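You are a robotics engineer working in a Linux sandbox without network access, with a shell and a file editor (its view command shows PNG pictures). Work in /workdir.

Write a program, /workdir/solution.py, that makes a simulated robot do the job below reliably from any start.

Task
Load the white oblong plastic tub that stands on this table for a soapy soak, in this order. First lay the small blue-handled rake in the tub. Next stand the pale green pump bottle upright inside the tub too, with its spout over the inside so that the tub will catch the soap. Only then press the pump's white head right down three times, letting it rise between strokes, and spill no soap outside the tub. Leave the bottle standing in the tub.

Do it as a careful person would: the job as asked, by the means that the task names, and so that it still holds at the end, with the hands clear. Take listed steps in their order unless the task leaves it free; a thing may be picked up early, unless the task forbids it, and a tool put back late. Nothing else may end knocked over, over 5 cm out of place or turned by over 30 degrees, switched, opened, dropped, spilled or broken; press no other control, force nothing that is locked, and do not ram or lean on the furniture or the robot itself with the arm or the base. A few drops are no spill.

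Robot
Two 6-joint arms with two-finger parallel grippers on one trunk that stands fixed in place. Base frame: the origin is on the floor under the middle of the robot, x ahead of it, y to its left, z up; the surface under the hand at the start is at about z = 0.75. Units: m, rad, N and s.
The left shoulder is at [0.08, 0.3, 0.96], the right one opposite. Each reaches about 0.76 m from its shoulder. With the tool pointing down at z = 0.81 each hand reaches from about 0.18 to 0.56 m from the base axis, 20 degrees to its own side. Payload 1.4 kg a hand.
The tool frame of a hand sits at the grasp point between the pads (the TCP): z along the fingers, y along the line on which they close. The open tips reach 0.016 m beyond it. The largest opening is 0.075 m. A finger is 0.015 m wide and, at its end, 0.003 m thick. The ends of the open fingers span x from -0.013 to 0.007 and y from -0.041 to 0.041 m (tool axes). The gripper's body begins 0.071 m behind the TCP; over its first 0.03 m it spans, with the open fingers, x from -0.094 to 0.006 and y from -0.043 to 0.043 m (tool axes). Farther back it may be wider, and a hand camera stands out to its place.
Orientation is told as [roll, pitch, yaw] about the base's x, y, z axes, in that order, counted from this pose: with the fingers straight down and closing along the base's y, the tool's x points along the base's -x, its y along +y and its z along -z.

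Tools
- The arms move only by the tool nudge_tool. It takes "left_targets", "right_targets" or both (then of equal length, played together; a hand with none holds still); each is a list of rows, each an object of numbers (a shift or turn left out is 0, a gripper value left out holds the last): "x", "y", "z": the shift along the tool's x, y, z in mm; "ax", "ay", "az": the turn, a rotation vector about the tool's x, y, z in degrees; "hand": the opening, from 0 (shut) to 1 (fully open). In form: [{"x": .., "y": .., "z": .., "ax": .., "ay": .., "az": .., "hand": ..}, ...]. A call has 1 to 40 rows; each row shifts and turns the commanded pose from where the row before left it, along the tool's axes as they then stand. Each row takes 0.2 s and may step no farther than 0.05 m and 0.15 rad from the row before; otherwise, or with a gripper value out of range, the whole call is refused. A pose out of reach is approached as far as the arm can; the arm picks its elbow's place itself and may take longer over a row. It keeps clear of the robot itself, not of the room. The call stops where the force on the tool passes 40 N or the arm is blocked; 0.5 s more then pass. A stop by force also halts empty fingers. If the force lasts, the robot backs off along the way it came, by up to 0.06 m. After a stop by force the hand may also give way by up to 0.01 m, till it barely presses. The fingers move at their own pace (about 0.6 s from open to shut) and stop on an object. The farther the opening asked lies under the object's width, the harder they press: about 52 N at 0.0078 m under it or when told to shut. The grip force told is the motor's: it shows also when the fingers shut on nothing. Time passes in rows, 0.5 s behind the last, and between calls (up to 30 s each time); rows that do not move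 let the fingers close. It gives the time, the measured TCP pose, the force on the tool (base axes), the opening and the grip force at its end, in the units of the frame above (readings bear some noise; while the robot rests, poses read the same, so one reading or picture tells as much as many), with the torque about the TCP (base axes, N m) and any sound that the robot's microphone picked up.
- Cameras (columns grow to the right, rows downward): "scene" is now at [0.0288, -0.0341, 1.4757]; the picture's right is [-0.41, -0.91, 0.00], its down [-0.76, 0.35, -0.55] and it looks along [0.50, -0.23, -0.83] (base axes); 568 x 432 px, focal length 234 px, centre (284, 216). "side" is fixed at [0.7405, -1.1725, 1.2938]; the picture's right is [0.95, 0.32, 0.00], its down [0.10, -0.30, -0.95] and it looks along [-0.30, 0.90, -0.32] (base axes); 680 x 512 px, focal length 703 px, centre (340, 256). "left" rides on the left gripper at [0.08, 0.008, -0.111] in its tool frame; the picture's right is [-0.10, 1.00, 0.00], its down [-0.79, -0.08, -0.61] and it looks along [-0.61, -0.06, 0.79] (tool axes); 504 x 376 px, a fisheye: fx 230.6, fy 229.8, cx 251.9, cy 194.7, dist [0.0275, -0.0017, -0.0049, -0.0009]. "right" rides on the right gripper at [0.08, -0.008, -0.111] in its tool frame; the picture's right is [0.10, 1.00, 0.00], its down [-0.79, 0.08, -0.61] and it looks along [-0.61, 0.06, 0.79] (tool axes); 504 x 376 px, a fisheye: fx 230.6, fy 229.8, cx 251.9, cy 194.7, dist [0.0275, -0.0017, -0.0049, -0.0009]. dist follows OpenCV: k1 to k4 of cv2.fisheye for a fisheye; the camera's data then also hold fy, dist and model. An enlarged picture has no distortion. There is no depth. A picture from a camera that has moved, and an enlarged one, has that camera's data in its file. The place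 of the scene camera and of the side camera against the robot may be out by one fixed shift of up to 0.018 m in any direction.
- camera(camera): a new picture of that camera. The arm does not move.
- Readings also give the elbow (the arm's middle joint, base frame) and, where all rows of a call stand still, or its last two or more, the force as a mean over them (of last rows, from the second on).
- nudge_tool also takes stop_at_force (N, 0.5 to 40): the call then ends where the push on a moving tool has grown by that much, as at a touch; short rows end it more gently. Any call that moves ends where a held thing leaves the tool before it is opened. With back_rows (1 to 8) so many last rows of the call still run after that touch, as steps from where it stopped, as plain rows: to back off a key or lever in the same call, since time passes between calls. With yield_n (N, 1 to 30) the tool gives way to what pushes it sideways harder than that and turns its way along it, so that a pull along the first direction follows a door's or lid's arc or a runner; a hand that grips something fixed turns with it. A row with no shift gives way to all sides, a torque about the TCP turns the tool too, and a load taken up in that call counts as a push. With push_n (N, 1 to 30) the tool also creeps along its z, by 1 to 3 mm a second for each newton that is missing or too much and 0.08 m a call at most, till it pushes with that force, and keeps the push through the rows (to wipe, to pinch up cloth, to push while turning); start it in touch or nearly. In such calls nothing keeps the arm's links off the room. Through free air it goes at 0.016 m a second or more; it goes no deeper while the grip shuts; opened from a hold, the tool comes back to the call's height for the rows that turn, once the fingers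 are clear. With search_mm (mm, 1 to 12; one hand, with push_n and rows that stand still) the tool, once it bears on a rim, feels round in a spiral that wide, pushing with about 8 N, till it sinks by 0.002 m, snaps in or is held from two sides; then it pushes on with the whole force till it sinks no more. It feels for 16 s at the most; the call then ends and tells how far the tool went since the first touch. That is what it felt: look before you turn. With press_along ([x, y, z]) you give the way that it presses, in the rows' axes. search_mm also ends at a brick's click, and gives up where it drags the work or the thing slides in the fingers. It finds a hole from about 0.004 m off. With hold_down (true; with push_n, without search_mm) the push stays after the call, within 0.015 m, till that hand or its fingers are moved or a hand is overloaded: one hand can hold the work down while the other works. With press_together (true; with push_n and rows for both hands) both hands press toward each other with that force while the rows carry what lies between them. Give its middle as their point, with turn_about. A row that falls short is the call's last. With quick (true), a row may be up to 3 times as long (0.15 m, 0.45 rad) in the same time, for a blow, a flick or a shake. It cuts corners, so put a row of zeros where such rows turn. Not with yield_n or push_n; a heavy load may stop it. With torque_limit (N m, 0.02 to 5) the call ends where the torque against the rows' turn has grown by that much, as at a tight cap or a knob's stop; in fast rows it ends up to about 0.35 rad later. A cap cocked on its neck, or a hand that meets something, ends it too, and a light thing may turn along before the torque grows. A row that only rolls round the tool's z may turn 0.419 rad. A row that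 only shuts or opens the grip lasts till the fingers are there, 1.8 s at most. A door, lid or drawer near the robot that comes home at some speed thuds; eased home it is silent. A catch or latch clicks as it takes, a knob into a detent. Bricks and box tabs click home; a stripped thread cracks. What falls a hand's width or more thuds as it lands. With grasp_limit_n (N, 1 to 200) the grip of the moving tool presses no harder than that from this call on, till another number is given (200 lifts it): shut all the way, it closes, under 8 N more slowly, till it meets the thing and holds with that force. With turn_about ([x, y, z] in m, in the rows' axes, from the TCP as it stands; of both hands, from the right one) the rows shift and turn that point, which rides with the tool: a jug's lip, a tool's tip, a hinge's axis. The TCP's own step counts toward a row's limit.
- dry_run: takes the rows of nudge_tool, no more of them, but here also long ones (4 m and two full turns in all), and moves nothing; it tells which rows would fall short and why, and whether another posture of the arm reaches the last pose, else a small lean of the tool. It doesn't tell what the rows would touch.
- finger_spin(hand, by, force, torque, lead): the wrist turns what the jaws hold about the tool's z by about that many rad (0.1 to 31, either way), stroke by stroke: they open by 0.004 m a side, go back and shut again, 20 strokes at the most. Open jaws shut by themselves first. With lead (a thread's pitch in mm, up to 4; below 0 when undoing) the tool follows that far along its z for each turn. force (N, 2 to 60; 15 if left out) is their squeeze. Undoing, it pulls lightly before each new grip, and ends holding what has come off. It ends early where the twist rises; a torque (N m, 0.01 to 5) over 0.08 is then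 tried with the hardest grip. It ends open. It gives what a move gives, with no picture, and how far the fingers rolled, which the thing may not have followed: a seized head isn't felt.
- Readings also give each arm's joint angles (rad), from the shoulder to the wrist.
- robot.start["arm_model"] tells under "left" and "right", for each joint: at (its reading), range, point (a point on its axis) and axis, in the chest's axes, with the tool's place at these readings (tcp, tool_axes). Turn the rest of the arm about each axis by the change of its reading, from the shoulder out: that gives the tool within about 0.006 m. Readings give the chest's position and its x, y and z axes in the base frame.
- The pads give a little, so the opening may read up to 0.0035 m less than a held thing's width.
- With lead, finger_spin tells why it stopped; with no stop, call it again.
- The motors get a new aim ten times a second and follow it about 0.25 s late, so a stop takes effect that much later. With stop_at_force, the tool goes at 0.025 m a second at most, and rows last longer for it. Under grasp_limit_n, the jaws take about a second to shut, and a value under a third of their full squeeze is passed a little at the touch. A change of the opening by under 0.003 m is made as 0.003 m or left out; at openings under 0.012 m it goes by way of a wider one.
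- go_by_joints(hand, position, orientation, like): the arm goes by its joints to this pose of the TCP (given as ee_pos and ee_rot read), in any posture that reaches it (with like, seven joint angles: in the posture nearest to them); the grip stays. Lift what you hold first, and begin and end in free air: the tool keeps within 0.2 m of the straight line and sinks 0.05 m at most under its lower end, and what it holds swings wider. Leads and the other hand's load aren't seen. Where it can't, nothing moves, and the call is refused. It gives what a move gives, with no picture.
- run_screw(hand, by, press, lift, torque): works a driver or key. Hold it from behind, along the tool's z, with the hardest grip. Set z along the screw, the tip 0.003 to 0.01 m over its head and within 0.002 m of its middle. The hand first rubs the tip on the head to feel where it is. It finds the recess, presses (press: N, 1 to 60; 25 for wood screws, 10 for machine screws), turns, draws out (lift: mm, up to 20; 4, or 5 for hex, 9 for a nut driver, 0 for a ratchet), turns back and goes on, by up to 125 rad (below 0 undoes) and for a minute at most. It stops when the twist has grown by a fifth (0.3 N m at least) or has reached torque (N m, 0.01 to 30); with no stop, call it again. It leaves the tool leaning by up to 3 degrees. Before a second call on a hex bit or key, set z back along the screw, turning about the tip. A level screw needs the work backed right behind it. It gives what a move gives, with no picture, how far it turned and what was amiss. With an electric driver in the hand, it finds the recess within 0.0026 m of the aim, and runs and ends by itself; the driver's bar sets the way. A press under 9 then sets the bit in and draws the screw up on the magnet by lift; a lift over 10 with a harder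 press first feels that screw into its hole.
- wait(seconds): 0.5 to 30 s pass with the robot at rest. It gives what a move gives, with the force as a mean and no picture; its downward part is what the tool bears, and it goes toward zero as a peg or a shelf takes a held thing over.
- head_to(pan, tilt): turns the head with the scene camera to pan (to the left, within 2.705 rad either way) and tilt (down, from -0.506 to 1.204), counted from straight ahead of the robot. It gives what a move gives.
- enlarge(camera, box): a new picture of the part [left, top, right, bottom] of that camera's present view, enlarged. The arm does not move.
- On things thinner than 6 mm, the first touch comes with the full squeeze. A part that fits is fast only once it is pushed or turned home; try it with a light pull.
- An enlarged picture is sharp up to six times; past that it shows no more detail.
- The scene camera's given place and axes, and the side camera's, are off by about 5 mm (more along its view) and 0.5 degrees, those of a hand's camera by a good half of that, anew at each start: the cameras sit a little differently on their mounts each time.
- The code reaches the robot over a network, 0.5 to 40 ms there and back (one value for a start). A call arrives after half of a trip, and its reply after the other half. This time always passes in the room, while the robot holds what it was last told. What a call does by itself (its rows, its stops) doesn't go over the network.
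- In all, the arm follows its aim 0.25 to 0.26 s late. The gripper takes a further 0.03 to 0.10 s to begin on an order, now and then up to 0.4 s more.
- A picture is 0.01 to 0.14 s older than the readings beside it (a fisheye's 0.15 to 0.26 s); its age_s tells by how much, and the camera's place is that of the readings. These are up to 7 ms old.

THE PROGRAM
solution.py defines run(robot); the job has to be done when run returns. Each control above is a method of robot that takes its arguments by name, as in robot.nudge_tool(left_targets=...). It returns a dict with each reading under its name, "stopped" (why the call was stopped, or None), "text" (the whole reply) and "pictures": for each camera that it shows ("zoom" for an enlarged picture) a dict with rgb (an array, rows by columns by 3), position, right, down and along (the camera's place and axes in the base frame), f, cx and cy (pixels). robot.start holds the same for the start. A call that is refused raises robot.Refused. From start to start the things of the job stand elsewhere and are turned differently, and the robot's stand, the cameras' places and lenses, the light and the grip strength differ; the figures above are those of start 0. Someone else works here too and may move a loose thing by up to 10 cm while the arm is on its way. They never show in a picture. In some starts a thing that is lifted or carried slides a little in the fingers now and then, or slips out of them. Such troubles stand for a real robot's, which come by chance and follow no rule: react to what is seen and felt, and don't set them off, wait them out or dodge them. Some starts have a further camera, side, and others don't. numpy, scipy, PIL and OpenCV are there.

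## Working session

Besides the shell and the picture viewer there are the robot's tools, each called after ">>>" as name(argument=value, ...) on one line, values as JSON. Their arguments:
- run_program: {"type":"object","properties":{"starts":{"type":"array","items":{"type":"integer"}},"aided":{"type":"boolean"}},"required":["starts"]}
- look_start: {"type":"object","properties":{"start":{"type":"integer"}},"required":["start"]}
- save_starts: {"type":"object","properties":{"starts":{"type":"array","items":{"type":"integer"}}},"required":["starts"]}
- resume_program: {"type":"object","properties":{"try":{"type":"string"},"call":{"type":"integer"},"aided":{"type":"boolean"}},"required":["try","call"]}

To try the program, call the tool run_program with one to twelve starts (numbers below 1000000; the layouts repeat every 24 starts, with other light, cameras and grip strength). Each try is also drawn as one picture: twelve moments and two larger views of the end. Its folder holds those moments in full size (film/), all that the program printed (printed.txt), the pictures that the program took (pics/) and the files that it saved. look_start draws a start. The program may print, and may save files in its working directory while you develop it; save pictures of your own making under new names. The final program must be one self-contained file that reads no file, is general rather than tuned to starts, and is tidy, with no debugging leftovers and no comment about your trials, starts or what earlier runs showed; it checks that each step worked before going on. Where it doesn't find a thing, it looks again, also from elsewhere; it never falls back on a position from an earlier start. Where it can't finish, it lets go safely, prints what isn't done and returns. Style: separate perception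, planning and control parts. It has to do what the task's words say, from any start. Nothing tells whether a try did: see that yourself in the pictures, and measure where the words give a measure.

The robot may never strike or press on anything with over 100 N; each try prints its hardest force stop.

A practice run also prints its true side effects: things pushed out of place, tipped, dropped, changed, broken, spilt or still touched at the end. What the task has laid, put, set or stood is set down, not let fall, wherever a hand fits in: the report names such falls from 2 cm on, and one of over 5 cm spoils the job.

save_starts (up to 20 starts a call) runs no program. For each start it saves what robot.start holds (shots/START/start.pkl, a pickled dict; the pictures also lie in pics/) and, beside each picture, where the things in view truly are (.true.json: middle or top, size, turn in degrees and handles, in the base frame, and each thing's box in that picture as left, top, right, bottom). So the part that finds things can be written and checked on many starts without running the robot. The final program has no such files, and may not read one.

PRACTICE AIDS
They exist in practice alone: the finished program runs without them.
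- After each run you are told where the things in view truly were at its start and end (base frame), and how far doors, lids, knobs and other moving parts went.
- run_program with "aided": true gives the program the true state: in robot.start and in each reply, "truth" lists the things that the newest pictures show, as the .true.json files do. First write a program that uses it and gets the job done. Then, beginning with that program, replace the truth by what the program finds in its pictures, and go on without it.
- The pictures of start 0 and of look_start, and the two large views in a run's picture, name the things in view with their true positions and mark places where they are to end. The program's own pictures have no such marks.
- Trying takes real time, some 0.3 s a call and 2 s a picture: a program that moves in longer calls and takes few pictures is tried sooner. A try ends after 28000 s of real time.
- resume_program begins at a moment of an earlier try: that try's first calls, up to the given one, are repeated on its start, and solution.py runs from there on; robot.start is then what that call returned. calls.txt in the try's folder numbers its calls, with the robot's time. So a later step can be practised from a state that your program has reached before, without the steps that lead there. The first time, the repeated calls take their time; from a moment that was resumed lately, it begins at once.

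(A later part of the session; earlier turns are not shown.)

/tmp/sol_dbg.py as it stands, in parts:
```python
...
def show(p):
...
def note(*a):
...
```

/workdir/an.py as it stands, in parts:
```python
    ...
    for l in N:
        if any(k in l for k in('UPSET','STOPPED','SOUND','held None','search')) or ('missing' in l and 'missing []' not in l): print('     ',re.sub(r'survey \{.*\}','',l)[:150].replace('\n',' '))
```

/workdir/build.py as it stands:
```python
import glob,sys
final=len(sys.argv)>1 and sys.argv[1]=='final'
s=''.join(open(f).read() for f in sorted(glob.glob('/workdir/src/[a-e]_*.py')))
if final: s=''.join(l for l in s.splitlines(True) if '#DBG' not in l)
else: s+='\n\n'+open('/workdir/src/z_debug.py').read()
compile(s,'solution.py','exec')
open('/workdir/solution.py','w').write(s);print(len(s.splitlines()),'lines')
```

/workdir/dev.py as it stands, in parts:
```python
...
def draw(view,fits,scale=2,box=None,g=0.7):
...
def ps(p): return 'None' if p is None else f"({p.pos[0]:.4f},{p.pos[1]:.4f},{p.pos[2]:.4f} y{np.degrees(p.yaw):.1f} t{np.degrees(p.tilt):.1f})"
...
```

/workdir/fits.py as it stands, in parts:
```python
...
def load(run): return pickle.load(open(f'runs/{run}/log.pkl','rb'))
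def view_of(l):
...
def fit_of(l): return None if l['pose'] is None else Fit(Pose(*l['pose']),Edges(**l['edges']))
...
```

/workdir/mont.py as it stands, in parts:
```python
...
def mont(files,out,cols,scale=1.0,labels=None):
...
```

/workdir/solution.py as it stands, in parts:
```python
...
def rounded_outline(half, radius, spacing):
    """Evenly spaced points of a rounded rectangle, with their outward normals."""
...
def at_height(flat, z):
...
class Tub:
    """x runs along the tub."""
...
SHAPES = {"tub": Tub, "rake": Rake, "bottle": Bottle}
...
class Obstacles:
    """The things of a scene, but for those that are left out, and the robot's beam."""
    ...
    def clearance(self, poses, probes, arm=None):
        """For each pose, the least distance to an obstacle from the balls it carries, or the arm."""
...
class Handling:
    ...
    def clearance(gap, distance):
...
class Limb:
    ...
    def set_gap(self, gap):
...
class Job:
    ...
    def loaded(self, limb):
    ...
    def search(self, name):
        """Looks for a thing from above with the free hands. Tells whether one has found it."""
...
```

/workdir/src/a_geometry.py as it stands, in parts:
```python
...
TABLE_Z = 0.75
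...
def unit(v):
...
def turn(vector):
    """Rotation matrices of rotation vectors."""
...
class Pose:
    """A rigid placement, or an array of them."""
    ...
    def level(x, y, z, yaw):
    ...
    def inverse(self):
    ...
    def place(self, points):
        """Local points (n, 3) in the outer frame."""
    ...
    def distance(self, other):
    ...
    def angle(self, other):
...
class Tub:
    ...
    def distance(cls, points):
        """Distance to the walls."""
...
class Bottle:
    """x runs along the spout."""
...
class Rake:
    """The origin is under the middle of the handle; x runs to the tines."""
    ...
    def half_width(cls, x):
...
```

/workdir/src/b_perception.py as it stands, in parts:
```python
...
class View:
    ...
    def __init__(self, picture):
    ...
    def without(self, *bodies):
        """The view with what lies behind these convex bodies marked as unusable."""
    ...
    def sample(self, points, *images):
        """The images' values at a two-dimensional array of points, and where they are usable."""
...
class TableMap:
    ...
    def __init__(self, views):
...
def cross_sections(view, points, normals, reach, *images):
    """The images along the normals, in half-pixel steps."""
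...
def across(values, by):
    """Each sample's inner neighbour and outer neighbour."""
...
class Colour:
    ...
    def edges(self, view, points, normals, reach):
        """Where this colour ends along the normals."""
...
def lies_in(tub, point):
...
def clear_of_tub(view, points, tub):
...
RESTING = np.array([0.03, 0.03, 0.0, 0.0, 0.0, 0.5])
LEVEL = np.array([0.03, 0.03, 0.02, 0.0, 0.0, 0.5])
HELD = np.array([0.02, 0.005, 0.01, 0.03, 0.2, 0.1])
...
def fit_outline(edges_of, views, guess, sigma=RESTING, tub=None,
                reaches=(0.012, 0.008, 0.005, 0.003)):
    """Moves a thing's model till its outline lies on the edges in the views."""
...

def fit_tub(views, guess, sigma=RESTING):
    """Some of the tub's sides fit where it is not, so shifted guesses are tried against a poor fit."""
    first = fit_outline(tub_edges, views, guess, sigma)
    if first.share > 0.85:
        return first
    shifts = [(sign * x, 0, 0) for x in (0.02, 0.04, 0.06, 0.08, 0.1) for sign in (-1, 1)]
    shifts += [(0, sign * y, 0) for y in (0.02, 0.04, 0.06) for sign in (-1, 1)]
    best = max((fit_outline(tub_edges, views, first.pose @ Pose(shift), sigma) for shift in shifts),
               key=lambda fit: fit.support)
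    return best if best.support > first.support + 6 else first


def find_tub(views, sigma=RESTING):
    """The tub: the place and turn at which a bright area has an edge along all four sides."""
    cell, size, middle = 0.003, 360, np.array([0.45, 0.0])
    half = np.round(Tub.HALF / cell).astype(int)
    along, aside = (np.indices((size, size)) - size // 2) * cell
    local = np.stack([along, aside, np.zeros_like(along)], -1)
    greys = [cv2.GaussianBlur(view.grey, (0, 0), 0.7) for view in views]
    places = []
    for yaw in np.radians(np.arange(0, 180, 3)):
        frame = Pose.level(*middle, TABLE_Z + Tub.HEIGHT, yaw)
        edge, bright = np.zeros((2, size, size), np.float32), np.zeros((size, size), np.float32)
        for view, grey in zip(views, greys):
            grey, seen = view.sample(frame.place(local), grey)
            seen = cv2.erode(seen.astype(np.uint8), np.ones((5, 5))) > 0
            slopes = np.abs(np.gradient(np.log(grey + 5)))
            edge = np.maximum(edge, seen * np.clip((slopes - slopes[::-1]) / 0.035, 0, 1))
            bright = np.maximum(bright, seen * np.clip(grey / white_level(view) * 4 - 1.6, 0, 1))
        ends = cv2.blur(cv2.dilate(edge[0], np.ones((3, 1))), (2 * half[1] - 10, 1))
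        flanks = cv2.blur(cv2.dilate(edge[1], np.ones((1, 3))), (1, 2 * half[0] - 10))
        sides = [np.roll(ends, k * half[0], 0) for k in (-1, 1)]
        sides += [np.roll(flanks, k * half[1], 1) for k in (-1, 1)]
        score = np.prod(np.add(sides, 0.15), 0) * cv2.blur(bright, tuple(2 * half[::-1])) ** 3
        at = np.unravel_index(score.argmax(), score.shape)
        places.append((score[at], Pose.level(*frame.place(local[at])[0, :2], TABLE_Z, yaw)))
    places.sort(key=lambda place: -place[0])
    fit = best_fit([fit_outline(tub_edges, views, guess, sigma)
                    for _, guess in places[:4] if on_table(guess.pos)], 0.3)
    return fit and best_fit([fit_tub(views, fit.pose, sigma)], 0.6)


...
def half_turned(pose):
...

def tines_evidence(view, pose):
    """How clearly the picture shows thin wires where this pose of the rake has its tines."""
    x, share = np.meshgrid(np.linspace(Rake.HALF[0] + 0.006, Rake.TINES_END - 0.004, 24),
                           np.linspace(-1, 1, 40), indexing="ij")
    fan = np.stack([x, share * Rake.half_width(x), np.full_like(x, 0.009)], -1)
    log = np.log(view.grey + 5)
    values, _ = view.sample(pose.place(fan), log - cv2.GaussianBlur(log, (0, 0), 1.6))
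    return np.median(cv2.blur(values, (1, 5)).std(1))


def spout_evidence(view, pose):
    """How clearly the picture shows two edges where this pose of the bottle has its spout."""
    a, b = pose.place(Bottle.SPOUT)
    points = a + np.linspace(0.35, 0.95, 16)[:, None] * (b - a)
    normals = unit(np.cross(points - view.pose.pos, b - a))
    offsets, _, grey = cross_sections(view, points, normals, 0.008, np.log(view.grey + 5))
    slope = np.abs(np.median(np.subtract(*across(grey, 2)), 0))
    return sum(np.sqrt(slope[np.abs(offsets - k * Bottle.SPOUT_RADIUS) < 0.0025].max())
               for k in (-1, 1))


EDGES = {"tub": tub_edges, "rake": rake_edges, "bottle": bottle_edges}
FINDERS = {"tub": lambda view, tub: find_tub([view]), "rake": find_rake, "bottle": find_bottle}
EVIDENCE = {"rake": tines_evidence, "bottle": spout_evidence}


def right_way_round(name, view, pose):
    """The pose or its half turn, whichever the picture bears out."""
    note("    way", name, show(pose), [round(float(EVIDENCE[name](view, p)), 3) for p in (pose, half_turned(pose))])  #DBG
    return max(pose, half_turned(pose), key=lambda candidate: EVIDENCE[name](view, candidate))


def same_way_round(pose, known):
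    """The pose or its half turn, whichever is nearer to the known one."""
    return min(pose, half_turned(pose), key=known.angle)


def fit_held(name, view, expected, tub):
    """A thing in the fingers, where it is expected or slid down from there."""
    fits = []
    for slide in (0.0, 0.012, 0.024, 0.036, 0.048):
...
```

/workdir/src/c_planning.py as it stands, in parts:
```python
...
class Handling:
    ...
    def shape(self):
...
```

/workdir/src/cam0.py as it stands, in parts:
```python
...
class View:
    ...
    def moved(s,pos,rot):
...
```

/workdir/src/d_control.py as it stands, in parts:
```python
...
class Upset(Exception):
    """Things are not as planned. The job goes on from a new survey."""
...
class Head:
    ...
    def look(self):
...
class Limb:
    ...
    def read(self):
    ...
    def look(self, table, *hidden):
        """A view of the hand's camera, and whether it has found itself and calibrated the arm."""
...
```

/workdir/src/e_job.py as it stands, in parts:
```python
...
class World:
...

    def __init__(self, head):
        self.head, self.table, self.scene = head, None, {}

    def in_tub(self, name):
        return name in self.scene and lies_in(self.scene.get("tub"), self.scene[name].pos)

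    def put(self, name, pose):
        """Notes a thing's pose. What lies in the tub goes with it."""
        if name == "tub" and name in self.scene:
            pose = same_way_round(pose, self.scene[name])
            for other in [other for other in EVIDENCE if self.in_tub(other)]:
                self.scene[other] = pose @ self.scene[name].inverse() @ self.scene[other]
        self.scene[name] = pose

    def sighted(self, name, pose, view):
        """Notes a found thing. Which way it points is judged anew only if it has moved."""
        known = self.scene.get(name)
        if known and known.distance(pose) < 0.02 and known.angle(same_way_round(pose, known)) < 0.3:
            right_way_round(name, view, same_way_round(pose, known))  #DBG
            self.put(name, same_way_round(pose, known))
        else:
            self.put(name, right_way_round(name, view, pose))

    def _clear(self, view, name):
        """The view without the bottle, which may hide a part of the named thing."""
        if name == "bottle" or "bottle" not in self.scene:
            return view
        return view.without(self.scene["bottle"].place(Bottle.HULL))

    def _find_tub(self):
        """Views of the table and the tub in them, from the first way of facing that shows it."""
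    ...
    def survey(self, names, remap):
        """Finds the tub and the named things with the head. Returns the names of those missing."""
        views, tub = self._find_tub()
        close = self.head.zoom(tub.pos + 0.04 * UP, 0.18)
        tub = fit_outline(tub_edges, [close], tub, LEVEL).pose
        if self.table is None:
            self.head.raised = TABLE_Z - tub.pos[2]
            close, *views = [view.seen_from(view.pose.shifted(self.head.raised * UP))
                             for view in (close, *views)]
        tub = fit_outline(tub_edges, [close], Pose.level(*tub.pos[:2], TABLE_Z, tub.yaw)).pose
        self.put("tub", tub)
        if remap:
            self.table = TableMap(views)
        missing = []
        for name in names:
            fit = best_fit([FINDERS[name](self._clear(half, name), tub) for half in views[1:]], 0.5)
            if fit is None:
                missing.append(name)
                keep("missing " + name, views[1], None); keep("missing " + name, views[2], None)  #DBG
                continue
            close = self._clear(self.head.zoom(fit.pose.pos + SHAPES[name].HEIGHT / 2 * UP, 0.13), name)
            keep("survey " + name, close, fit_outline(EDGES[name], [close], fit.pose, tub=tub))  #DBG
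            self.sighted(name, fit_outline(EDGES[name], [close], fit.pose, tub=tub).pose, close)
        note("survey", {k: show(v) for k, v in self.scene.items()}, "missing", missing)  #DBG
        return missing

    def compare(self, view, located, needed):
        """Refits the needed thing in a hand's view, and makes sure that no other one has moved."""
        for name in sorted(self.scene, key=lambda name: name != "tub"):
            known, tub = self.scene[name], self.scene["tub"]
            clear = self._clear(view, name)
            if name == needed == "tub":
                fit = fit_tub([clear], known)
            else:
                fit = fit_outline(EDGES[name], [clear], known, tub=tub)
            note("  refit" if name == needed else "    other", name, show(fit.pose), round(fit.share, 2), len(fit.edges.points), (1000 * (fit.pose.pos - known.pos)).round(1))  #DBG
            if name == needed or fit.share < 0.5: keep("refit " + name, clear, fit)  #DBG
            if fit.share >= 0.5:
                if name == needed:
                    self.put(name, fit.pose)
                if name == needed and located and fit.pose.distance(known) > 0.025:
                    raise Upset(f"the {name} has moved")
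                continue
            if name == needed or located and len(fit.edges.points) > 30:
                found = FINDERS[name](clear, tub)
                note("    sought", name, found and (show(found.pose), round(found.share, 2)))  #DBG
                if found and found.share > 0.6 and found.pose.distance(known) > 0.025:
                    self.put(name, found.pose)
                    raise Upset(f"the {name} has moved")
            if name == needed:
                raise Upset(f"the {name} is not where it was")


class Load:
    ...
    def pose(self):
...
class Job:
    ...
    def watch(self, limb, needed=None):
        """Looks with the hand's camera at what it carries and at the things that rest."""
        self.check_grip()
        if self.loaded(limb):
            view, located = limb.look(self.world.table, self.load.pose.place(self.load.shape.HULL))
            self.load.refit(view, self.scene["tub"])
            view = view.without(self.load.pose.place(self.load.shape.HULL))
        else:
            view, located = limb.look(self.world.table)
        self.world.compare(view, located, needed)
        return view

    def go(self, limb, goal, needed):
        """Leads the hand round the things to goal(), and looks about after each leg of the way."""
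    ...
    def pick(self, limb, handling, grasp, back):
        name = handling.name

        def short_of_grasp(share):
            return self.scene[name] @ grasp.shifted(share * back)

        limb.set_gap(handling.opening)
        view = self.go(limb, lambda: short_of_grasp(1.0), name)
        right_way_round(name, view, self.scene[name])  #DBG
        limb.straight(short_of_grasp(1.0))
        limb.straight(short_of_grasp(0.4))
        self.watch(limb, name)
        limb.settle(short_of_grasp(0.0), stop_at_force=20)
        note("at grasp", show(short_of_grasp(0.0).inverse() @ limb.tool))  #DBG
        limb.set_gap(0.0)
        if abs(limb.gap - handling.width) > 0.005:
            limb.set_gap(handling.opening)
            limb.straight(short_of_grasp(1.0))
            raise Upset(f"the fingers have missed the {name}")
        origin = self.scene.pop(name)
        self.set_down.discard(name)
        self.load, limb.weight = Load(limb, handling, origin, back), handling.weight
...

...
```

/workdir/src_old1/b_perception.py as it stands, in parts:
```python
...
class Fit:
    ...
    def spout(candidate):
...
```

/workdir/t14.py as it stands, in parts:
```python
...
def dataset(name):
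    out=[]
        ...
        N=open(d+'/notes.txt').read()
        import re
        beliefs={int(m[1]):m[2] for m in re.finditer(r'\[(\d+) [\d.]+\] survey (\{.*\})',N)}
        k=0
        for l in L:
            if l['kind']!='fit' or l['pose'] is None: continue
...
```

View /workdir/v/a.png

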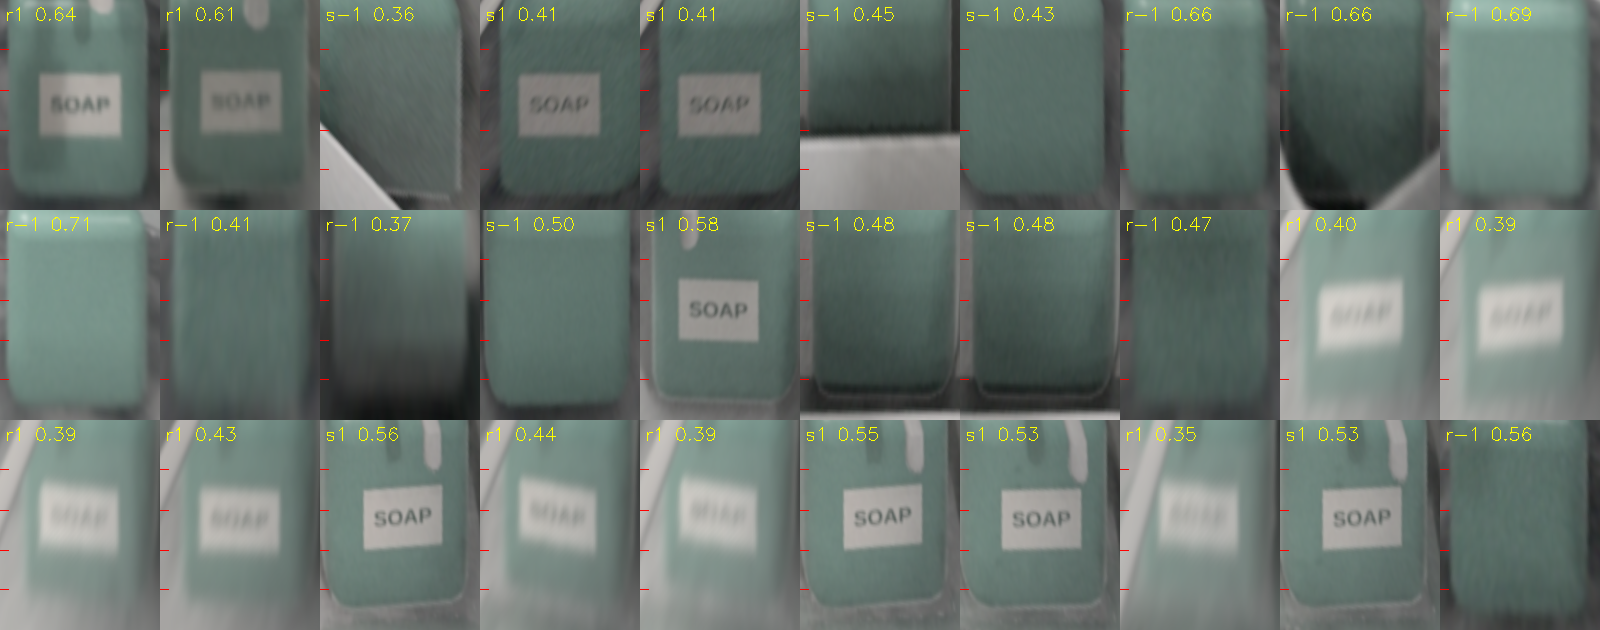

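```bash
cd /workdir && cat > t15.py <<'E'
from fits import *
def label_contrast(view,pose,tub):
    y,z=np.meshgrid([-0.026,-0.024,-0.014,-0.007,0.0,0.007,0.014,0.024,0.026],np.linspace(0.046,0.064,7))
    points=pose.place(np.stack([np.full_like(y,Bottle.HALF[0]),y,z],-1))
    green,usable=view.sample(points,np.log(view.rgb[...,1]/view.rgb[...,0]))
    rows=(usable&clear_of_tub(view,points.reshape(-1,3),tub).reshape(y.shape)).all(1)
    facing=unit(view.pose.pos-points[3,4])@pose.rot[:,0]
    if facing<0.1 or rows.sum()<3: return None,facing
    return np.median(green[rows][:,[0,1,-2,-1]])-np.median(green[rows][:,2:-2]),facing
D=pickle.load(open('/tmp/bottle.pkl','rb'))
import collections
S=collections.defaultdict(list)
for run,n,tag,l,p,t in D:
    v=view_of(l);p=Pose(*p);t=Pose(*t);k=tag+('-tub' if lies_in(t,p.pos) else '-table')
    S[k+' edges'].append((spout_evidence(v,p)-spout_evidence(v,half_turned(p)),run,n))
    for nm,q in(('front',p),('back',half_turned(p))):
        c,f=label_contrast(v,q,t)
        if c is not None: S[k+' '+nm+(' steep' if f<0.25 else '')].append((c,run,n))
for run,n,tag,l,p,t in pickle.load(open('/tmp/rake.pkl','rb')):
    v=view_of(l);p=Pose(*p);t=Pose(*t);k='rake '+tag+('-tub' if lies_in(t,p.pos) else '-table')
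    a,b=tines_evidence(v,p),tines_evidence(v,half_turned(p))
    S[k].append((np.log((a+1e-3)/(b+1e-3)),run,n))
for k in sorted(S):
    a=np.array([x[0] for x in S[k]]);print(k,len(a),np.percentile(a,[0,2,10,50,90,98,100]).round(2),min(S[k])[1:],max(S[k])[1:])
E
python t15.py
```

```text
rake refit-table 148 [0.35 0.61 0.87 1.47 2.23 2.71 3.18] ('014_start100', 56) ('014_start110', 21)
rake refit-tub 38 [0.86 0.97 1.18 2.09 2.43 2.72 2.84] ('014_start105', 52) ('010_start13', 44)
rake survey-table 62 [1.92 1.96 2.21 2.76 3.34 3.62 3.72] ('011_start31', 51) ('011_start23', 13)
rake survey-tub 125 [-0.31  0.84  1.67  2.66  3.52  3.72  3.78] ('010_start11', 197) ('011_start20', 133)
refit-table back 91 [-0.02 -0.01 -0.01 -0.    0.01  0.01  0.02] ('011_start31', 136) ('011_start23', 62)
refit-table edges 133 [-0.6  -0.21 -0.01  0.44  0.83  1.09  1.23] ('010_start10', 99) ('011_start18', 134)
refit-table front 42 [0.27 0.27 0.28 0.31 0.33 0.36 0.37] ('011_start20', 125) ('010_start11', 116)
refit-tub back 73 [-0.04 -0.03 -0.02 -0.01  0.01  0.02  0.03] ('014_start102', 185) ('013_start31', 176)
refit-tub back steep 42 [-0.04 -0.03 -0.03 -0.01  0.01  0.01  0.02] ('011_start28', 140) ('013_start31', 173)
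refit-tub edges 225 [-0.59 -0.51  0.07  0.44  0.72  0.93  0.97] ('011_start23', 527) ('011_start31', 186)
refit-tub front 45 [0.15 0.15 0.16 0.19 0.25 0.27 0.28] ('011_start23', 546) ('010_start13', 86)
refit-tub front steep 3 [0.07 0.07 0.07 0.07 0.08 0.08 0.08] ('011_start21', 142) ('011_start21', 149)
survey-table back 41 [-0.01 -0.01 -0.01 -0.    0.01  0.01  0.01] ('014_start110', 99) ('011_start23', 12)
survey-table back steep 23 [-0.04 -0.03 -0.02 -0.01 -0.    0.01  0.02] ('011_start28', 50) ('010_start11', 123)
survey-table edges 121 [-0.2  -0.11  0.15  0.96  1.25  1.36  1.4 ] ('014_start110', 122) ('011_start20', 132)
survey-table front 24 [0.25 0.26 0.28 0.31 0.32 0.32 0.32] ('011_start21', 93) ('014_start107', 54)
survey-table front steep 22 [0.16 0.16 0.17 0.23 0.25 0.26 0.26] ('014_start108', 48) ('014_start103', 49)
survey-tub back 48 [-0.03 -0.02 -0.01 -0.    0.01  0.01  0.02] ('010_start14', 130) ('010_start10', 152)
survey-tub back steep 11 [-0.03 -0.03 -0.02 -0.    0.01  0.01  0.01] ('011_start30', 170) ('014_start105', 137)
survey-tub edges 95 [-0.34 -0.18  0.15  0.5   0.88  0.94  0.95] ('010_start16', 164) ('010_start12', 126)
survey-tub front 29 [0.27 0.27 0.27 0.28 0.29 0.29 0.29] ('011_start21', 169) ('011_start23', 153)
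```

```bash
cd /workdir && cat > t16.py <<'E'
from fits import *
L=load('014_start101')
l=[l for l in L if l['kind']=='fit' and l['n']==74 and l['tag']=='refit tub'][0]
v=view_of(l);f=fit_of(l)
g=fit_outline(tub_edges,[v],Pose.level(0.4612,-0.2526,0.75,np.radians(95.3)))
print(f.share,f.support,g.share,g.support,len(g.edges.points),ps(g.pose))
mont([draw(v,[f],1.5),draw(v,[g],1.5)],'v/a.png',2)
E
python t16.py
```

```text
0.6739130434782609 40.99999999999999 0.5729166666666666 26.299999999999997 96 (0.4612,-0.2510,0.7500 y94.7 t0.0)
```

View /workdir/v/a.png

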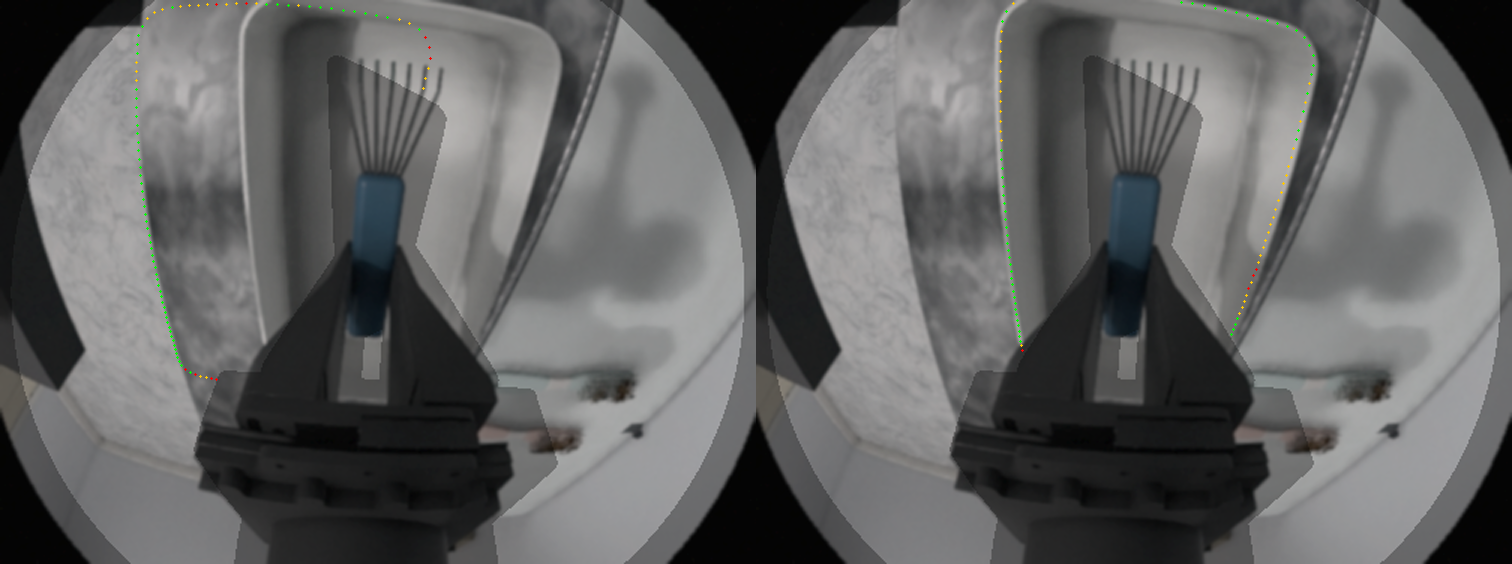

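```bash
cd /workdir && cat > t17.py <<'E'
from fits import *
import glob
R=[]
for d in sorted(glob.glob('runs/009*')+glob.glob('runs/01[0134]*')):
    run=os.path.basename(d)
    if run=='010_start3': continue
    for l in load(run):
        if l['kind']=='fit' and l['tag']=='refit tub':
            v=view_of(l);p=Pose(*l['pose'])
            if run=='014_start101' and l['n']==74: p=Pose.level(0.4612,-0.2526,0.75,np.radians(95.3))
            a=fit_outline(tub_edges,[v],p);b=fit_outline(tub_edges,[v],p,np.array([.03,.03,.003,0,0,.5]))
            shifts=[(s*x,0,0) for x in (.02,.04,.06,.08,.1) for s in(-1,1)]+[(0,s*y,0) for y in(.02,.04,.06) for s in(-1,1)]
            o=[fit_outline(tub_edges,[v],p@Pose(s),np.array([.03,.03,.003,0,0,.5])) for s in shifts]
            o=[f for f in o if f.pose.distance(b.pose)>0.012]
            w=max(o,key=lambda f:f.support)
            R.append((a.share,b.share,1000*(b.pose.pos[2]-0.75),1000*np.linalg.norm((b.pose.pos-a.pose.pos)[:2]),b.support,w.support,w.share,run,l['n']))
A=np.array([r[:7] for r in R]);print(len(A));print(np.percentile(A,[0,2,10,50,90,98,100],axis=0).round(2))
for r in sorted(R,key=lambda r:r[4]-r[5])[:6]: print(np.round(r[:7],2),r[7:])
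E
python t17.py
```

```text
267
[[ 0.000e+00  0.000e+00 -2.720e+00  0.000e+00 -2.100e+00  0.000e+00
   0.000e+00]
 [ 0.000e+00  0.000e+00 -4.800e-01  0.000e+00  0.000e+00  0.000e+00
   0.000e+00]
 [ 0.000e+00  0.000e+00 -2.000e-02  0.000e+00  0.000e+00  0.000e+00
   0.000e+00]
 [ 0.000e+00  0.000e+00  0.000e+00  0.000e+00  0.000e+00  3.100e+00
   3.200e-01]
 [ 9.800e-01  9.900e-01  6.000e-01  6.300e-01  7.918e+01  6.328e+01
   8.800e-01]
 [ 1.000e+00  1.000e+00  1.730e+00  1.620e+00  9.007e+01  7.753e+01
   9.600e-01]
 [ 1.000e+00  1.000e+00  7.880e+00  3.530e+00  1.049e+02  8.460e+01
   1.000e+00]]
[ 0.6   0.61  1.37  0.24  9.3  43.1   0.76] ('014_start100', 30)
[ 0.    0.    0.    0.    0.   32.8   0.86] ('011_start31', 16)
[ 0.    0.    0.    0.    0.   27.2   0.88] ('011_start28', 56)
[ 0.    0.    0.    0.    0.   27.2   0.88] ('014_start100', 56)
[ 0.    0.    0.    0.    0.   24.1   0.81] ('010_start15', 18)
[ 2.00e-01  2.00e-01 -1.00e-02  4.00e-02  3.60e+00  2.73e+01  7.60e-01] ('011_start20', 26)
```

```bash
cd /workdir && python - <<'E'
s=open('t17.py').read()
s=s.replace("    for l in load(run):\n        if l['kind']=='fit' and l['tag']=='refit tub':","    import re\n    ns={int(m) for m in re.findall(r'\\[(\\d+) [\\d.]+\\]   refit tub',open(d+'/notes.txt').read())}\n    for l in load(run):\n        if l['kind']=='fit' and l['tag']=='refit tub' and l['n'] in ns:").replace("A=np.array","np.set_printoptions(suppress=True);A=np.array")
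open('t17.py','w').write(s)
E
python t17.py
```

```text
77
[[  0.57   0.79  -2.72   0.    44.2   35.9    0.69]
 [  0.7    0.82  -0.59   0.01  46.5   40.08   0.71]
 [  0.86   0.87  -0.38   0.07  55.    44.58   0.75]
 [  0.95   0.96   0.3    0.31  74.3   58.8    0.85]
 [  1.     1.     1.35   1.32  88.08  73.38   0.94]
 [  1.     1.     2.54   2.51  96.61  81.19   0.98]
 [  1.     1.     4.58   3.47 104.9   84.6    0.98]]
[ 0.93  0.9   0.17  3.47 48.8  50.5   0.92] ('011_start23', 108)
[ 0.94  0.92  0.54  0.84 44.2  45.2   0.92] ('010_start13', 72)
[ 0.83  0.86  0.16  0.06 67.6  68.6   0.87] ('014_start108', 70)
[ 0.98  0.96  1.1   0.38 47.6  47.6   0.96] ('014_start100', 108)
[ 0.86  0.86 -0.02  0.17 62.6  62.3   0.86] ('011_start26', 70)
[ 0.97  0.97  0.74  1.   80.9  79.9   0.96] ('011_start28', 72)
```

```bash
cd /workdir && python - <<'E'
def sub(f,a,b):
    s=open(f).read(); assert s.count(a)==1,(f,a,s.count(a)); open(f,'w').write(s.replace(a,b))
f='src/b_perception.py'
s=open(f).read()
i=s.index('def tines_evidence'); j=s.index('def same_way_round')
s=s[:i]+'''def tines_evidence(view, pose):
    """How clearly the picture shows thin wires where this pose of the rake has its tines."""
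    x, share = np.meshgrid(np.linspace(Rake.HALF[0] + 0.006, Rake.TINES_END - 0.004, 24),
                           np.linspace(-1, 1, 40), indexing="ij")
    fan = np.stack([x, share * Rake.half_width(x), np.full_like(x, 0.009)], -1)
    log = np.log(view.grey + 5)
    values, _ = view.sample(pose.place(fan), log - cv2.GaussianBlur(log, (0, 0), 1.6))
    return np.log(np.median(cv2.blur(values, (1, 5)).std(1)) + 1e-3)


def spout_evidence(view, pose):
    """How clearly the picture shows two edges where this pose of the bottle has its spout."""
    a, b = pose.place(Bottle.SPOUT)
    points = a + np.linspace(0.35, 0.95, 16)[:, None] * (b - a)
    normals = unit(np.cross(points - view.pose.pos, b - a))
    offsets, _, grey = cross_sections(view, points, normals, 0.008, np.log(view.grey + 5))
    slope = np.abs(np.median(np.subtract(*across(grey, 2)), 0))
    return sum(np.sqrt(slope[np.abs(offsets - k * Bottle.SPOUT_RADIUS) < 0.0025].max())
               for k in (-1, 1))


def label_evidence(view, pose, tub):
    """The side under the spout has a white label: 1 if it shows, -1 if not, 0 if the side is unseen."""
    y, z = np.meshgrid([-0.026, -0.024, -0.014, -0.007, 0.0, 0.007, 0.014, 0.024, 0.026],
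                       np.linspace(0.046, 0.064, 7))
    points = pose.place(np.stack([np.full_like(y, Bottle.HALF[0]), y, z], -1))
    green, usable = view.sample(points, np.log(view.rgb[..., 1] / view.rgb[..., 0]))
    seen = (usable & clear_of_tub(view, points.reshape(-1, 3), tub).reshape(y.shape)).all(1)
    if unit(view.pose.pos - points[3, 4]) @ pose.rot[:, 0] < 0.1 or seen.sum() < 3:
        return 0.0
    contrast = np.median(green[seen][:, [0, 1, -2, -1]]) - np.median(green[seen][:, 2:-2])
    return np.clip((contrast - 0.06) / 0.04, -1, 1)


def way_evidence(name, view, pose, tub):
    """How much the picture speaks for this pose of the rake or bottle, and against its half turn."""
    def evidence(pose):
        if name == "rake":
            return tines_evidence(view, pose)
        return spout_evidence(view, pose) + 3 * label_evidence(view, pose, tub)

    return evidence(pose) - evidence(half_turned(pose))


EDGES = {"tub": tub_edges, "rake": rake_edges, "bottle": bottle_edges}
FINDERS = {"tub": lambda view, tub: find_tub([view], NEARLY_RESTING), "rake": find_rake,
           "bottle": find_bottle}


'''+s[j:]
s=s.replace('''LEVEL = np.array([0.03, 0.03, 0.02''','''NEARLY_RESTING = np.array([0.03, 0.03, 0.003, 0.0, 0.0, 0.5])
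LEVEL = np.array([0.03, 0.03, 0.02''')
s=s.replace('def fit_tub(views, guess, sigma=RESTING):','def fit_tub(views, guess, sigma):').replace('def find_tub(views, sigma=RESTING):','def find_tub(views, sigma):')
open(f,'w').write(s)
f='src/e_job.py'
s=open(f).read()
i=s.index('    def __init__(self, head):'); j=s.index('    def _clear(')
s=s[:i]+'''    def __init__(self, head):
        self.head, self.table, self.scene, self.certainty = head, None, {}, {}

    def in_tub(self, name):
        return name in self.scene and lies_in(self.scene.get("tub"), self.scene[name].pos)

    def _put_tub(self, pose):
        """Notes the tub's pose. What lies in it goes with it."""
        pose = Pose.level(*pose.pos[:2], TABLE_Z, pose.yaw)
        if "tub" in self.scene:
            pose = same_way_round(pose, self.scene["tub"])
            for name in [name for name in ("rake", "bottle") if self.in_tub(name)]:
                self.scene[name] = pose @ self.scene["tub"].inverse() @ self.scene[name]
        self.scene["tub"] = pose

    def sighted(self, name, pose, view):
        """Notes a thing's pose. The way it points is weighed over the views since it last moved."""
        if name == "tub":
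            return self._put_tub(pose)
        known, certainty = self.scene.get(name), 0.0
        if known is not None:
            pose = same_way_round(pose, known)
            if known.distance(pose) < 0.02 and known.angle(pose) < 0.3:
                certainty = self.certainty[name]
        note("    way", name, show(pose), round(certainty, 2), round(way_evidence(name, view, pose, self.scene["tub"]), 2))  #DBG
        certainty += way_evidence(name, view, pose, self.scene["tub"])
        self.scene[name] = pose if certainty >= 0 else half_turned(pose)
        self.certainty[name] = min(abs(certainty), 4.0)

'''+s[j:]
open(f,'w').write(s)
sub(f,'''        self.put("tub", tub)
''','''        self._put_tub(tub)
''')
sub(f,'''                fit = fit_tub([clear], known)
''','''                fit = fit_tub([clear], known, NEARLY_RESTING)
''')
sub(f,'''                if name == needed:
                    self.put(name, fit.pose)
                if name == needed and located and fit.pose.distance(known) > 0.025:
                    raise Upset(f"the {name} has moved")
                continue
''','''                if name == needed:
                    self.sighted(name, fit.pose, clear)
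                    if located and fit.pose.distance(known) > 0.025:
                        raise Upset(f"the {name} has moved")
                    if self.scene[name].angle(known) > np.pi / 2:
                        raise Upset(f"the {name} points the other way")
                continue
''')
sub(f,'self.put(name, found.pose)','self.sighted(name, found.pose, clear)')
sub(f,'''        view = self.go(limb, lambda: short_of_grasp(1.0), name)
        right_way_round(name, view, self.scene[name])  #DBG
''','''        self.go(limb, lambda: short_of_grasp(1.0), name)
''')
sub(f,'''            view = view.without(self.load.pose.place(self.load.shape.HULL))
        else:
            view, located = limb.look(self.world.table)
        self.world.compare(view, located, needed)
        return view
''','''            view = view.without(self.load.pose.place(self.load.shape.HULL))
        else:
            view, located = limb.look(self.world.table)
        self.world.compare(view, located, needed)
''')
E
grep -n "\.put(\|EVIDENCE\|right_way" src/*.py; python build.py; cat an2.py | head -40
```

```text
1882 lines
import sys,glob,re,pickle,numpy as np
small='-s' in sys.argv
for d in sorted(sum([glob.glob(f'runs/{a}*') for a in sys.argv[1:]],[]),key=lambda d:(d[:8],int(d.split('start')[1]))):
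    L=pickle.load(open(d+'/log.pkl','rb'));last={};o=[];gripped=[]
    for l in L:
        if l['kind']!='call': continue
        r=l['reply']
        if any(r.get(s+'_finger_force',0)>10 and r.get(s+'_finger_gap',0)>0.005 for s in('left','right')): gripped.append(l['n'])
        for t in r.get('truth') or []:
            if 'centre' not in t or 'pump' in t['name'][-5:] : continue
            c=np.array(t['centre']);k=t['name']
            if k in last:
                n0,c0=last[k];dd=np.linalg.norm(c-c0)
                held=any(n0-3<=g<=l['n'] for g in gripped) and ('rake' in k or 'pump bottle' in k)
                if dd>(0.0015 if small else 0.008) and not held: o.append(f"{k[-6:]} {n0}->{l['n']} {np.round(1000*(c-c0)).astype(int).tolist()}")
            last[k]=(l['n'],c)
    N=open(d+'/notes.txt').read()
    downs=[round(1000*(float(m[1])-float(m[2]))) for m in re.finditer(r'down \([^,]*,[^,]*,([\d.]+) .*?for \([^,]*,[^,]*,([\d.]+) ',N)]
    print(d[5:],o,'down',downs)
```

```bash
cd /workdir && cat > src/z_hooks.py <<'E'


# test hooks (development only)
_RNG = [None]; _DONE = set()
def _chance(key, p):
    if key in _DONE: return False
    _DONE.add(key)
    return key in HOOKS and _RNG[0].random() < p
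def _shift(job, name):
    scene = job.scene; known = scene[name]
    for _ in range(200):
        a, r = _RNG[0].uniform(0, 2 * np.pi), _RNG[0].uniform(0.04, 0.1)
        new = Pose.level(known.pos[0] + r * np.cos(a), known.pos[1] + r * np.sin(a), known.pos[2], known.yaw + _RNG[0].uniform(-0.5, 0.5))
        pts = at_height(rounded_outline(Tub.HALF, 0.02, 0.01)[0], 0.01) if name == "tub" else SHAPES[name].PROBES
        inside = [n for n in ("rake", "bottle") if job.world.in_tub(n)] if name == "tub" else []
        ok = Obstacles(scene, name, *inside).clearance(new[None], at_height(pts, 0))[0] > 0.03
        ok &= new.place(pts)[:, 0].min() > 0.27 and new.pos[0] < 0.54 and abs(new.pos[1]) < 0.32
        ok &= name == "tub" or not lies_in(scene["tub"], new.pos)
        if ok:
            note("HOOK shift", name, show(known), "->", show(new))
            if name == "tub": job.world._put_tub(new)
            else: scene[name] = new
            return
_init, _move, _deliver, _pump, _follow = Job.__init__, Job.move, Job.deliver, Job.pump, Job.follow
def __init__(self, robot):
    _RNG[0] = np.random.default_rng(int(np.sum(robot.start["pictures"]["scene"]["rgb"].astype(int))))
    _init(self, robot)
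def move(self, name):
    if self.load is None:
        if _chance("shift " + name, 0.6): _shift(self, name)
        elif name == "rake" and _chance("shift obstacle", 0.6): _shift(self, "bottle")
        elif _chance("shift tub for " + name, 0.35): _shift(self, "tub")
    _move(self, name)
def pump(self):
    if _chance("shift tub for pump", 0.3): _shift(self, "tub")
    _pump(self)
def follow(self, limb, way):
    if self.loaded(limb) and len(way) > 6 and _chance("drop " + self.load.name, 0.8):
        k = int(_RNG[0].uniform(0.2, 1.0) * len(way))
        _follow(self, limb, way[:max(k, 2)])
        note("HOOK drop", self.load.name, show(self.load.pose))
        limb.set_gap(0.05); limb.set_gap(0.0)
        raise Upset("dropped")
    _follow(self, limb, way)
Job.__init__, Job.move, Job.pump, Job.follow = __init__, move, pump, follow
E
cat > build.py <<'E'
import glob,sys
mode=sys.argv[1] if len(sys.argv)>1 else ''
s=''.join(open(f).read() for f in sorted(glob.glob('/workdir/src/[a-e]_*.py')))
if mode=='final': s=''.join(l for l in s.splitlines(True) if '#DBG' not in l)
else: s+='\n\n'+open('/workdir/src/z_debug.py').read()
H={'shift':['shift rake','shift bottle','shift obstacle','shift tub for rake','shift tub for bottle','shift tub for pump'],'drop':['drop rake','drop bottle'],'droprake':['drop rake']}
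if mode in H: s+=f'\nHOOKS={H[mode]!r}\n'+open('/workdir/src/z_hooks.py').read()
compile(s,'solution.py','exec')
open('/workdir/solution.py','w').write(s);print(len(s.splitlines()),'lines')
E
python - <<'E'
s=open('/workdir/an.py').read()
s=s.replace("('UPSET','STOPPED'","('HOOK','UPSET','STOPPED'").replace("""    ways=[(m[1][0],float(m[2]),float(m[3])) for l in N for m in [re.search(r'way (\\w+) .*\\[([\\d.]+), ([\\d.]+)\\]',l)] if m]\n""","")
s=s.replace("""or ('missing' in l and 'missing []' not in l):""","""or ('missing' in l and 'missing []' not in l and 'bottle' in l.split('missing')[-1]):""")
open('/workdir/an.py','w').write(s)
E
python build.py
```

```text
1882 lines
```

>>> run_program(starts=[106,110], aided=true)

```text
start 106: the program ran to its end; ended at 215 s after 173 calls; force stops 0; side effects: none; picture: runs/015_start106/film.png
truly, at the start (base frame, m): brush-cleaning rake middle [0.431, 0.257, 0.757], turned 150.0 degrees; soaking tub top [0.439, -0.18, 0.753], turned 132.0 degrees; refill pump bottle middle [0.459, 0.034, 0.813], turned 56.0 degrees; refill bottle's pump middle [0.468, 0.028, 0.909], slid to -0.0 (shut 0.0, open 0.013); soaking tub middle [0.439, -0.18, 0.787], turned 132.0 degrees; sponge middle [0.6, 0.4, 0.766]; old toothbrush middle [0.61, 0.165, 0.758], turned -10.0 degrees; lilac hairbrush middle [0.656, 0.31, 0.764], turned 3.0 degrees; top left table drawer middle [0.456, 0.436, 0.619], slid to 0.0 (shut 0.0, open 0.344); top right table drawer middle [0.456, -0.444, 0.619], slid to 0.0 (shut 0.0, open 0.344); mint hairbrush middle [0.726, -0.348, 0.764], turned 6.0 degrees; plastic cup middle [0.755, 0.4, 0.8], turned -90.0 degrees; flat hair tangle middle [0.767, -0.345, 0.782]; pink hairbrush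 middle [0.729, -0.468, 0.764], turned -5.0 degrees; centre table drawer middle [0.456, -0.005, 0.618], slid to 0.0 (shut 0.0, open 0.344); hair dryer plug middle [0.628, 0.625, 0.791], turned -90.0 degrees
truly, at the end (base frame, m): brush-cleaning rake middle [0.467, -0.213, 0.761], turned -47.0 degrees; soaking tub top [0.439, -0.18, 0.753], turned 132.0 degrees; refill pump bottle middle [0.394, -0.113, 0.817], turned 42.0 degrees; refill bottle's pump middle [0.402, -0.121, 0.913], slid to -0.0 (shut 0.0, open 0.013); hair dryer plug middle [0.628, 0.625, 0.791], turned -90.0 degrees; top right table drawer middle [0.456, -0.444, 0.619], slid to 0.0 (shut 0.0, open 0.344); soaking tub middle [0.439, -0.18, 0.787], turned 132.0 degrees; sponge middle [0.6, 0.4, 0.766]; top left table drawer middle [0.456, 0.436, 0.619], slid to 0.0 (shut 0.0, open 0.344)
truly, parts that move: refill bottle's pump slides from 0 (shut) to 13 (open) mm: -0 at the start, -0 to 13 on the way, -0 at the end; top left table drawer slides from 0 (shut) to 344 (open) mm: 0 at the start, 0 to 0 on the way, 0 at the end; top right table drawer slides from 0 (shut) to 344 (open) mm: 0 at the start, 0 to 0 on the way, 0 at the end; centre table drawer slides from 0 (shut) to 344 (open) mm: 0 at the start, 0 to 0 on the way, 0 at the end; middle left table drawer slides from 0 (shut) to 344 (open) mm: 0 at the start, 0 to 0 on the way, 0 at the end; middle right table drawer slides from 0 (shut) to 344 (open) mm: 0 at the start, 0 to 0 on the way, 0 at the end
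Done: rake and bottle are in the tub, and the pump was pressed three times.

start 110: the program ran to its end; ended at 223 s after 179 calls; force stops 0; side effects: none; picture: runs/015_start110/film.png
truly, at the start (base frame, m): brush-cleaning rake middle [0.289, 0.098, 0.757], turned -161.0 degrees; soaking tub top [0.418, -0.138, 0.753], turned 110.0 degrees; refill pump bottle middle [0.426, 0.074, 0.813], turned 137.0 degrees; refill bottle's pump middle [0.434, 0.082, 0.909], slid to -0.0 (shut 0.0, open 0.013); soaking tub middle [0.418, -0.138, 0.787], turned 110.0 degrees; sponge middle [0.55, 0.4, 0.766]; old toothbrush middle [0.56, 0.165, 0.758], turned -10.0 degrees; lilac hairbrush middle [0.606, 0.31, 0.764], turned 3.0 degrees; top right table drawer middle [0.406, -0.444, 0.619], slid to 0.0 (shut 0.0, open 0.344); top left table drawer middle [0.406, 0.436, 0.619], slid to 0.0 (shut 0.0, open 0.344); mint hairbrush middle [0.676, -0.348, 0.764], turned 6.0 degrees; plastic cup middle [0.705, 0.4, 0.8], turned -90.0 degrees; flat hair tangle middle [0.717, -0.345, 0.782]; pink hairbrush middle [0.679, -0.468, 0.764], turned -5.0 degrees; round hair tangle middle [0.756, -0.338, 0.782]; long hair tangle middle [0.724, -0.467, 0.782]
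truly, at the end (base frame, m): brush-cleaning rake middle [0.407, -0.097, 0.761], turned -58.0 degrees; soaking tub top [0.418, -0.138, 0.753], turned 110.0 degrees; refill pump bottle middle [0.442, -0.208, 0.817], turned -172.0 degrees; refill bottle's pump middle [0.441, -0.197, 0.913], slid to -0.0 (shut 0.0, open 0.013); hair dryer plug middle [0.578, 0.625, 0.791], turned -90.0 degrees; sponge middle [0.55, 0.4, 0.766]; top left table drawer middle [0.406, 0.436, 0.619], slid to 0.0 (shut 0.0, open 0.344); top right table drawer middle [0.406, -0.444, 0.619], slid to 0.0 (shut 0.0, open 0.344); spray bottle trigger middle [0.703, 0.645, 0.975], turned to -0.0 degrees (shut 0.0, open 20.0)
truly, parts that move: refill bottle's pump slides from 0 (shut) to 13 (open) mm: -0 at the start, -0 to 13 on the way, -0 at the end; top right table drawer slides from 0 (shut) to 344 (open) mm: 0 at the start, 0 to 0 on the way, 0 at the end; top left table drawer slides from 0 (shut) to 344 (open) mm: 0 at the start, 0 to 0 on the way, 0 at the end; spray bottle trigger turns from 0 (shut) to 20 (open) degrees: -0 at the start, -0 to -0 on the way, -0 at the end; centre table drawer slides from 0 (shut) to 344 (open) mm: 0 at the start, 0 to 0 on the way, 0 at the end; middle left table drawer slides from 0 (shut) to 344 (open) mm: 0 at the start, 0 to 0 on the way, 0 at the end
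Done: rake and bottle are in the tub, and the pump was pressed three times.
```

```bash
cd /workdir && python an.py 015; python build.py shift
```

```text
015_start106 rL0 rR10 bL35 | unloc 1 / 29 | minshare {'r': 0.89, 't': 0.92, 'b': 0.97} held 0.91 maxshift 4 | press 6 [-1.0, -2.0, -15.0] pump ['0.013', '0.013', '0.013'] | sought 0 resync 0 t [173 212.8]
015_start110 rL10 rL20 bR28 | unloc 0 / 30 | minshare {'r': 0.99, 't': 0.87, 'b': 0.58} held 0.98 maxshift 4 | press 6 [-1.0, 0.0, -20.0] pump ['0.013', '0.013', '0.013'] | sought 0 resync 0 t [179 220.9]
1929 lines
```

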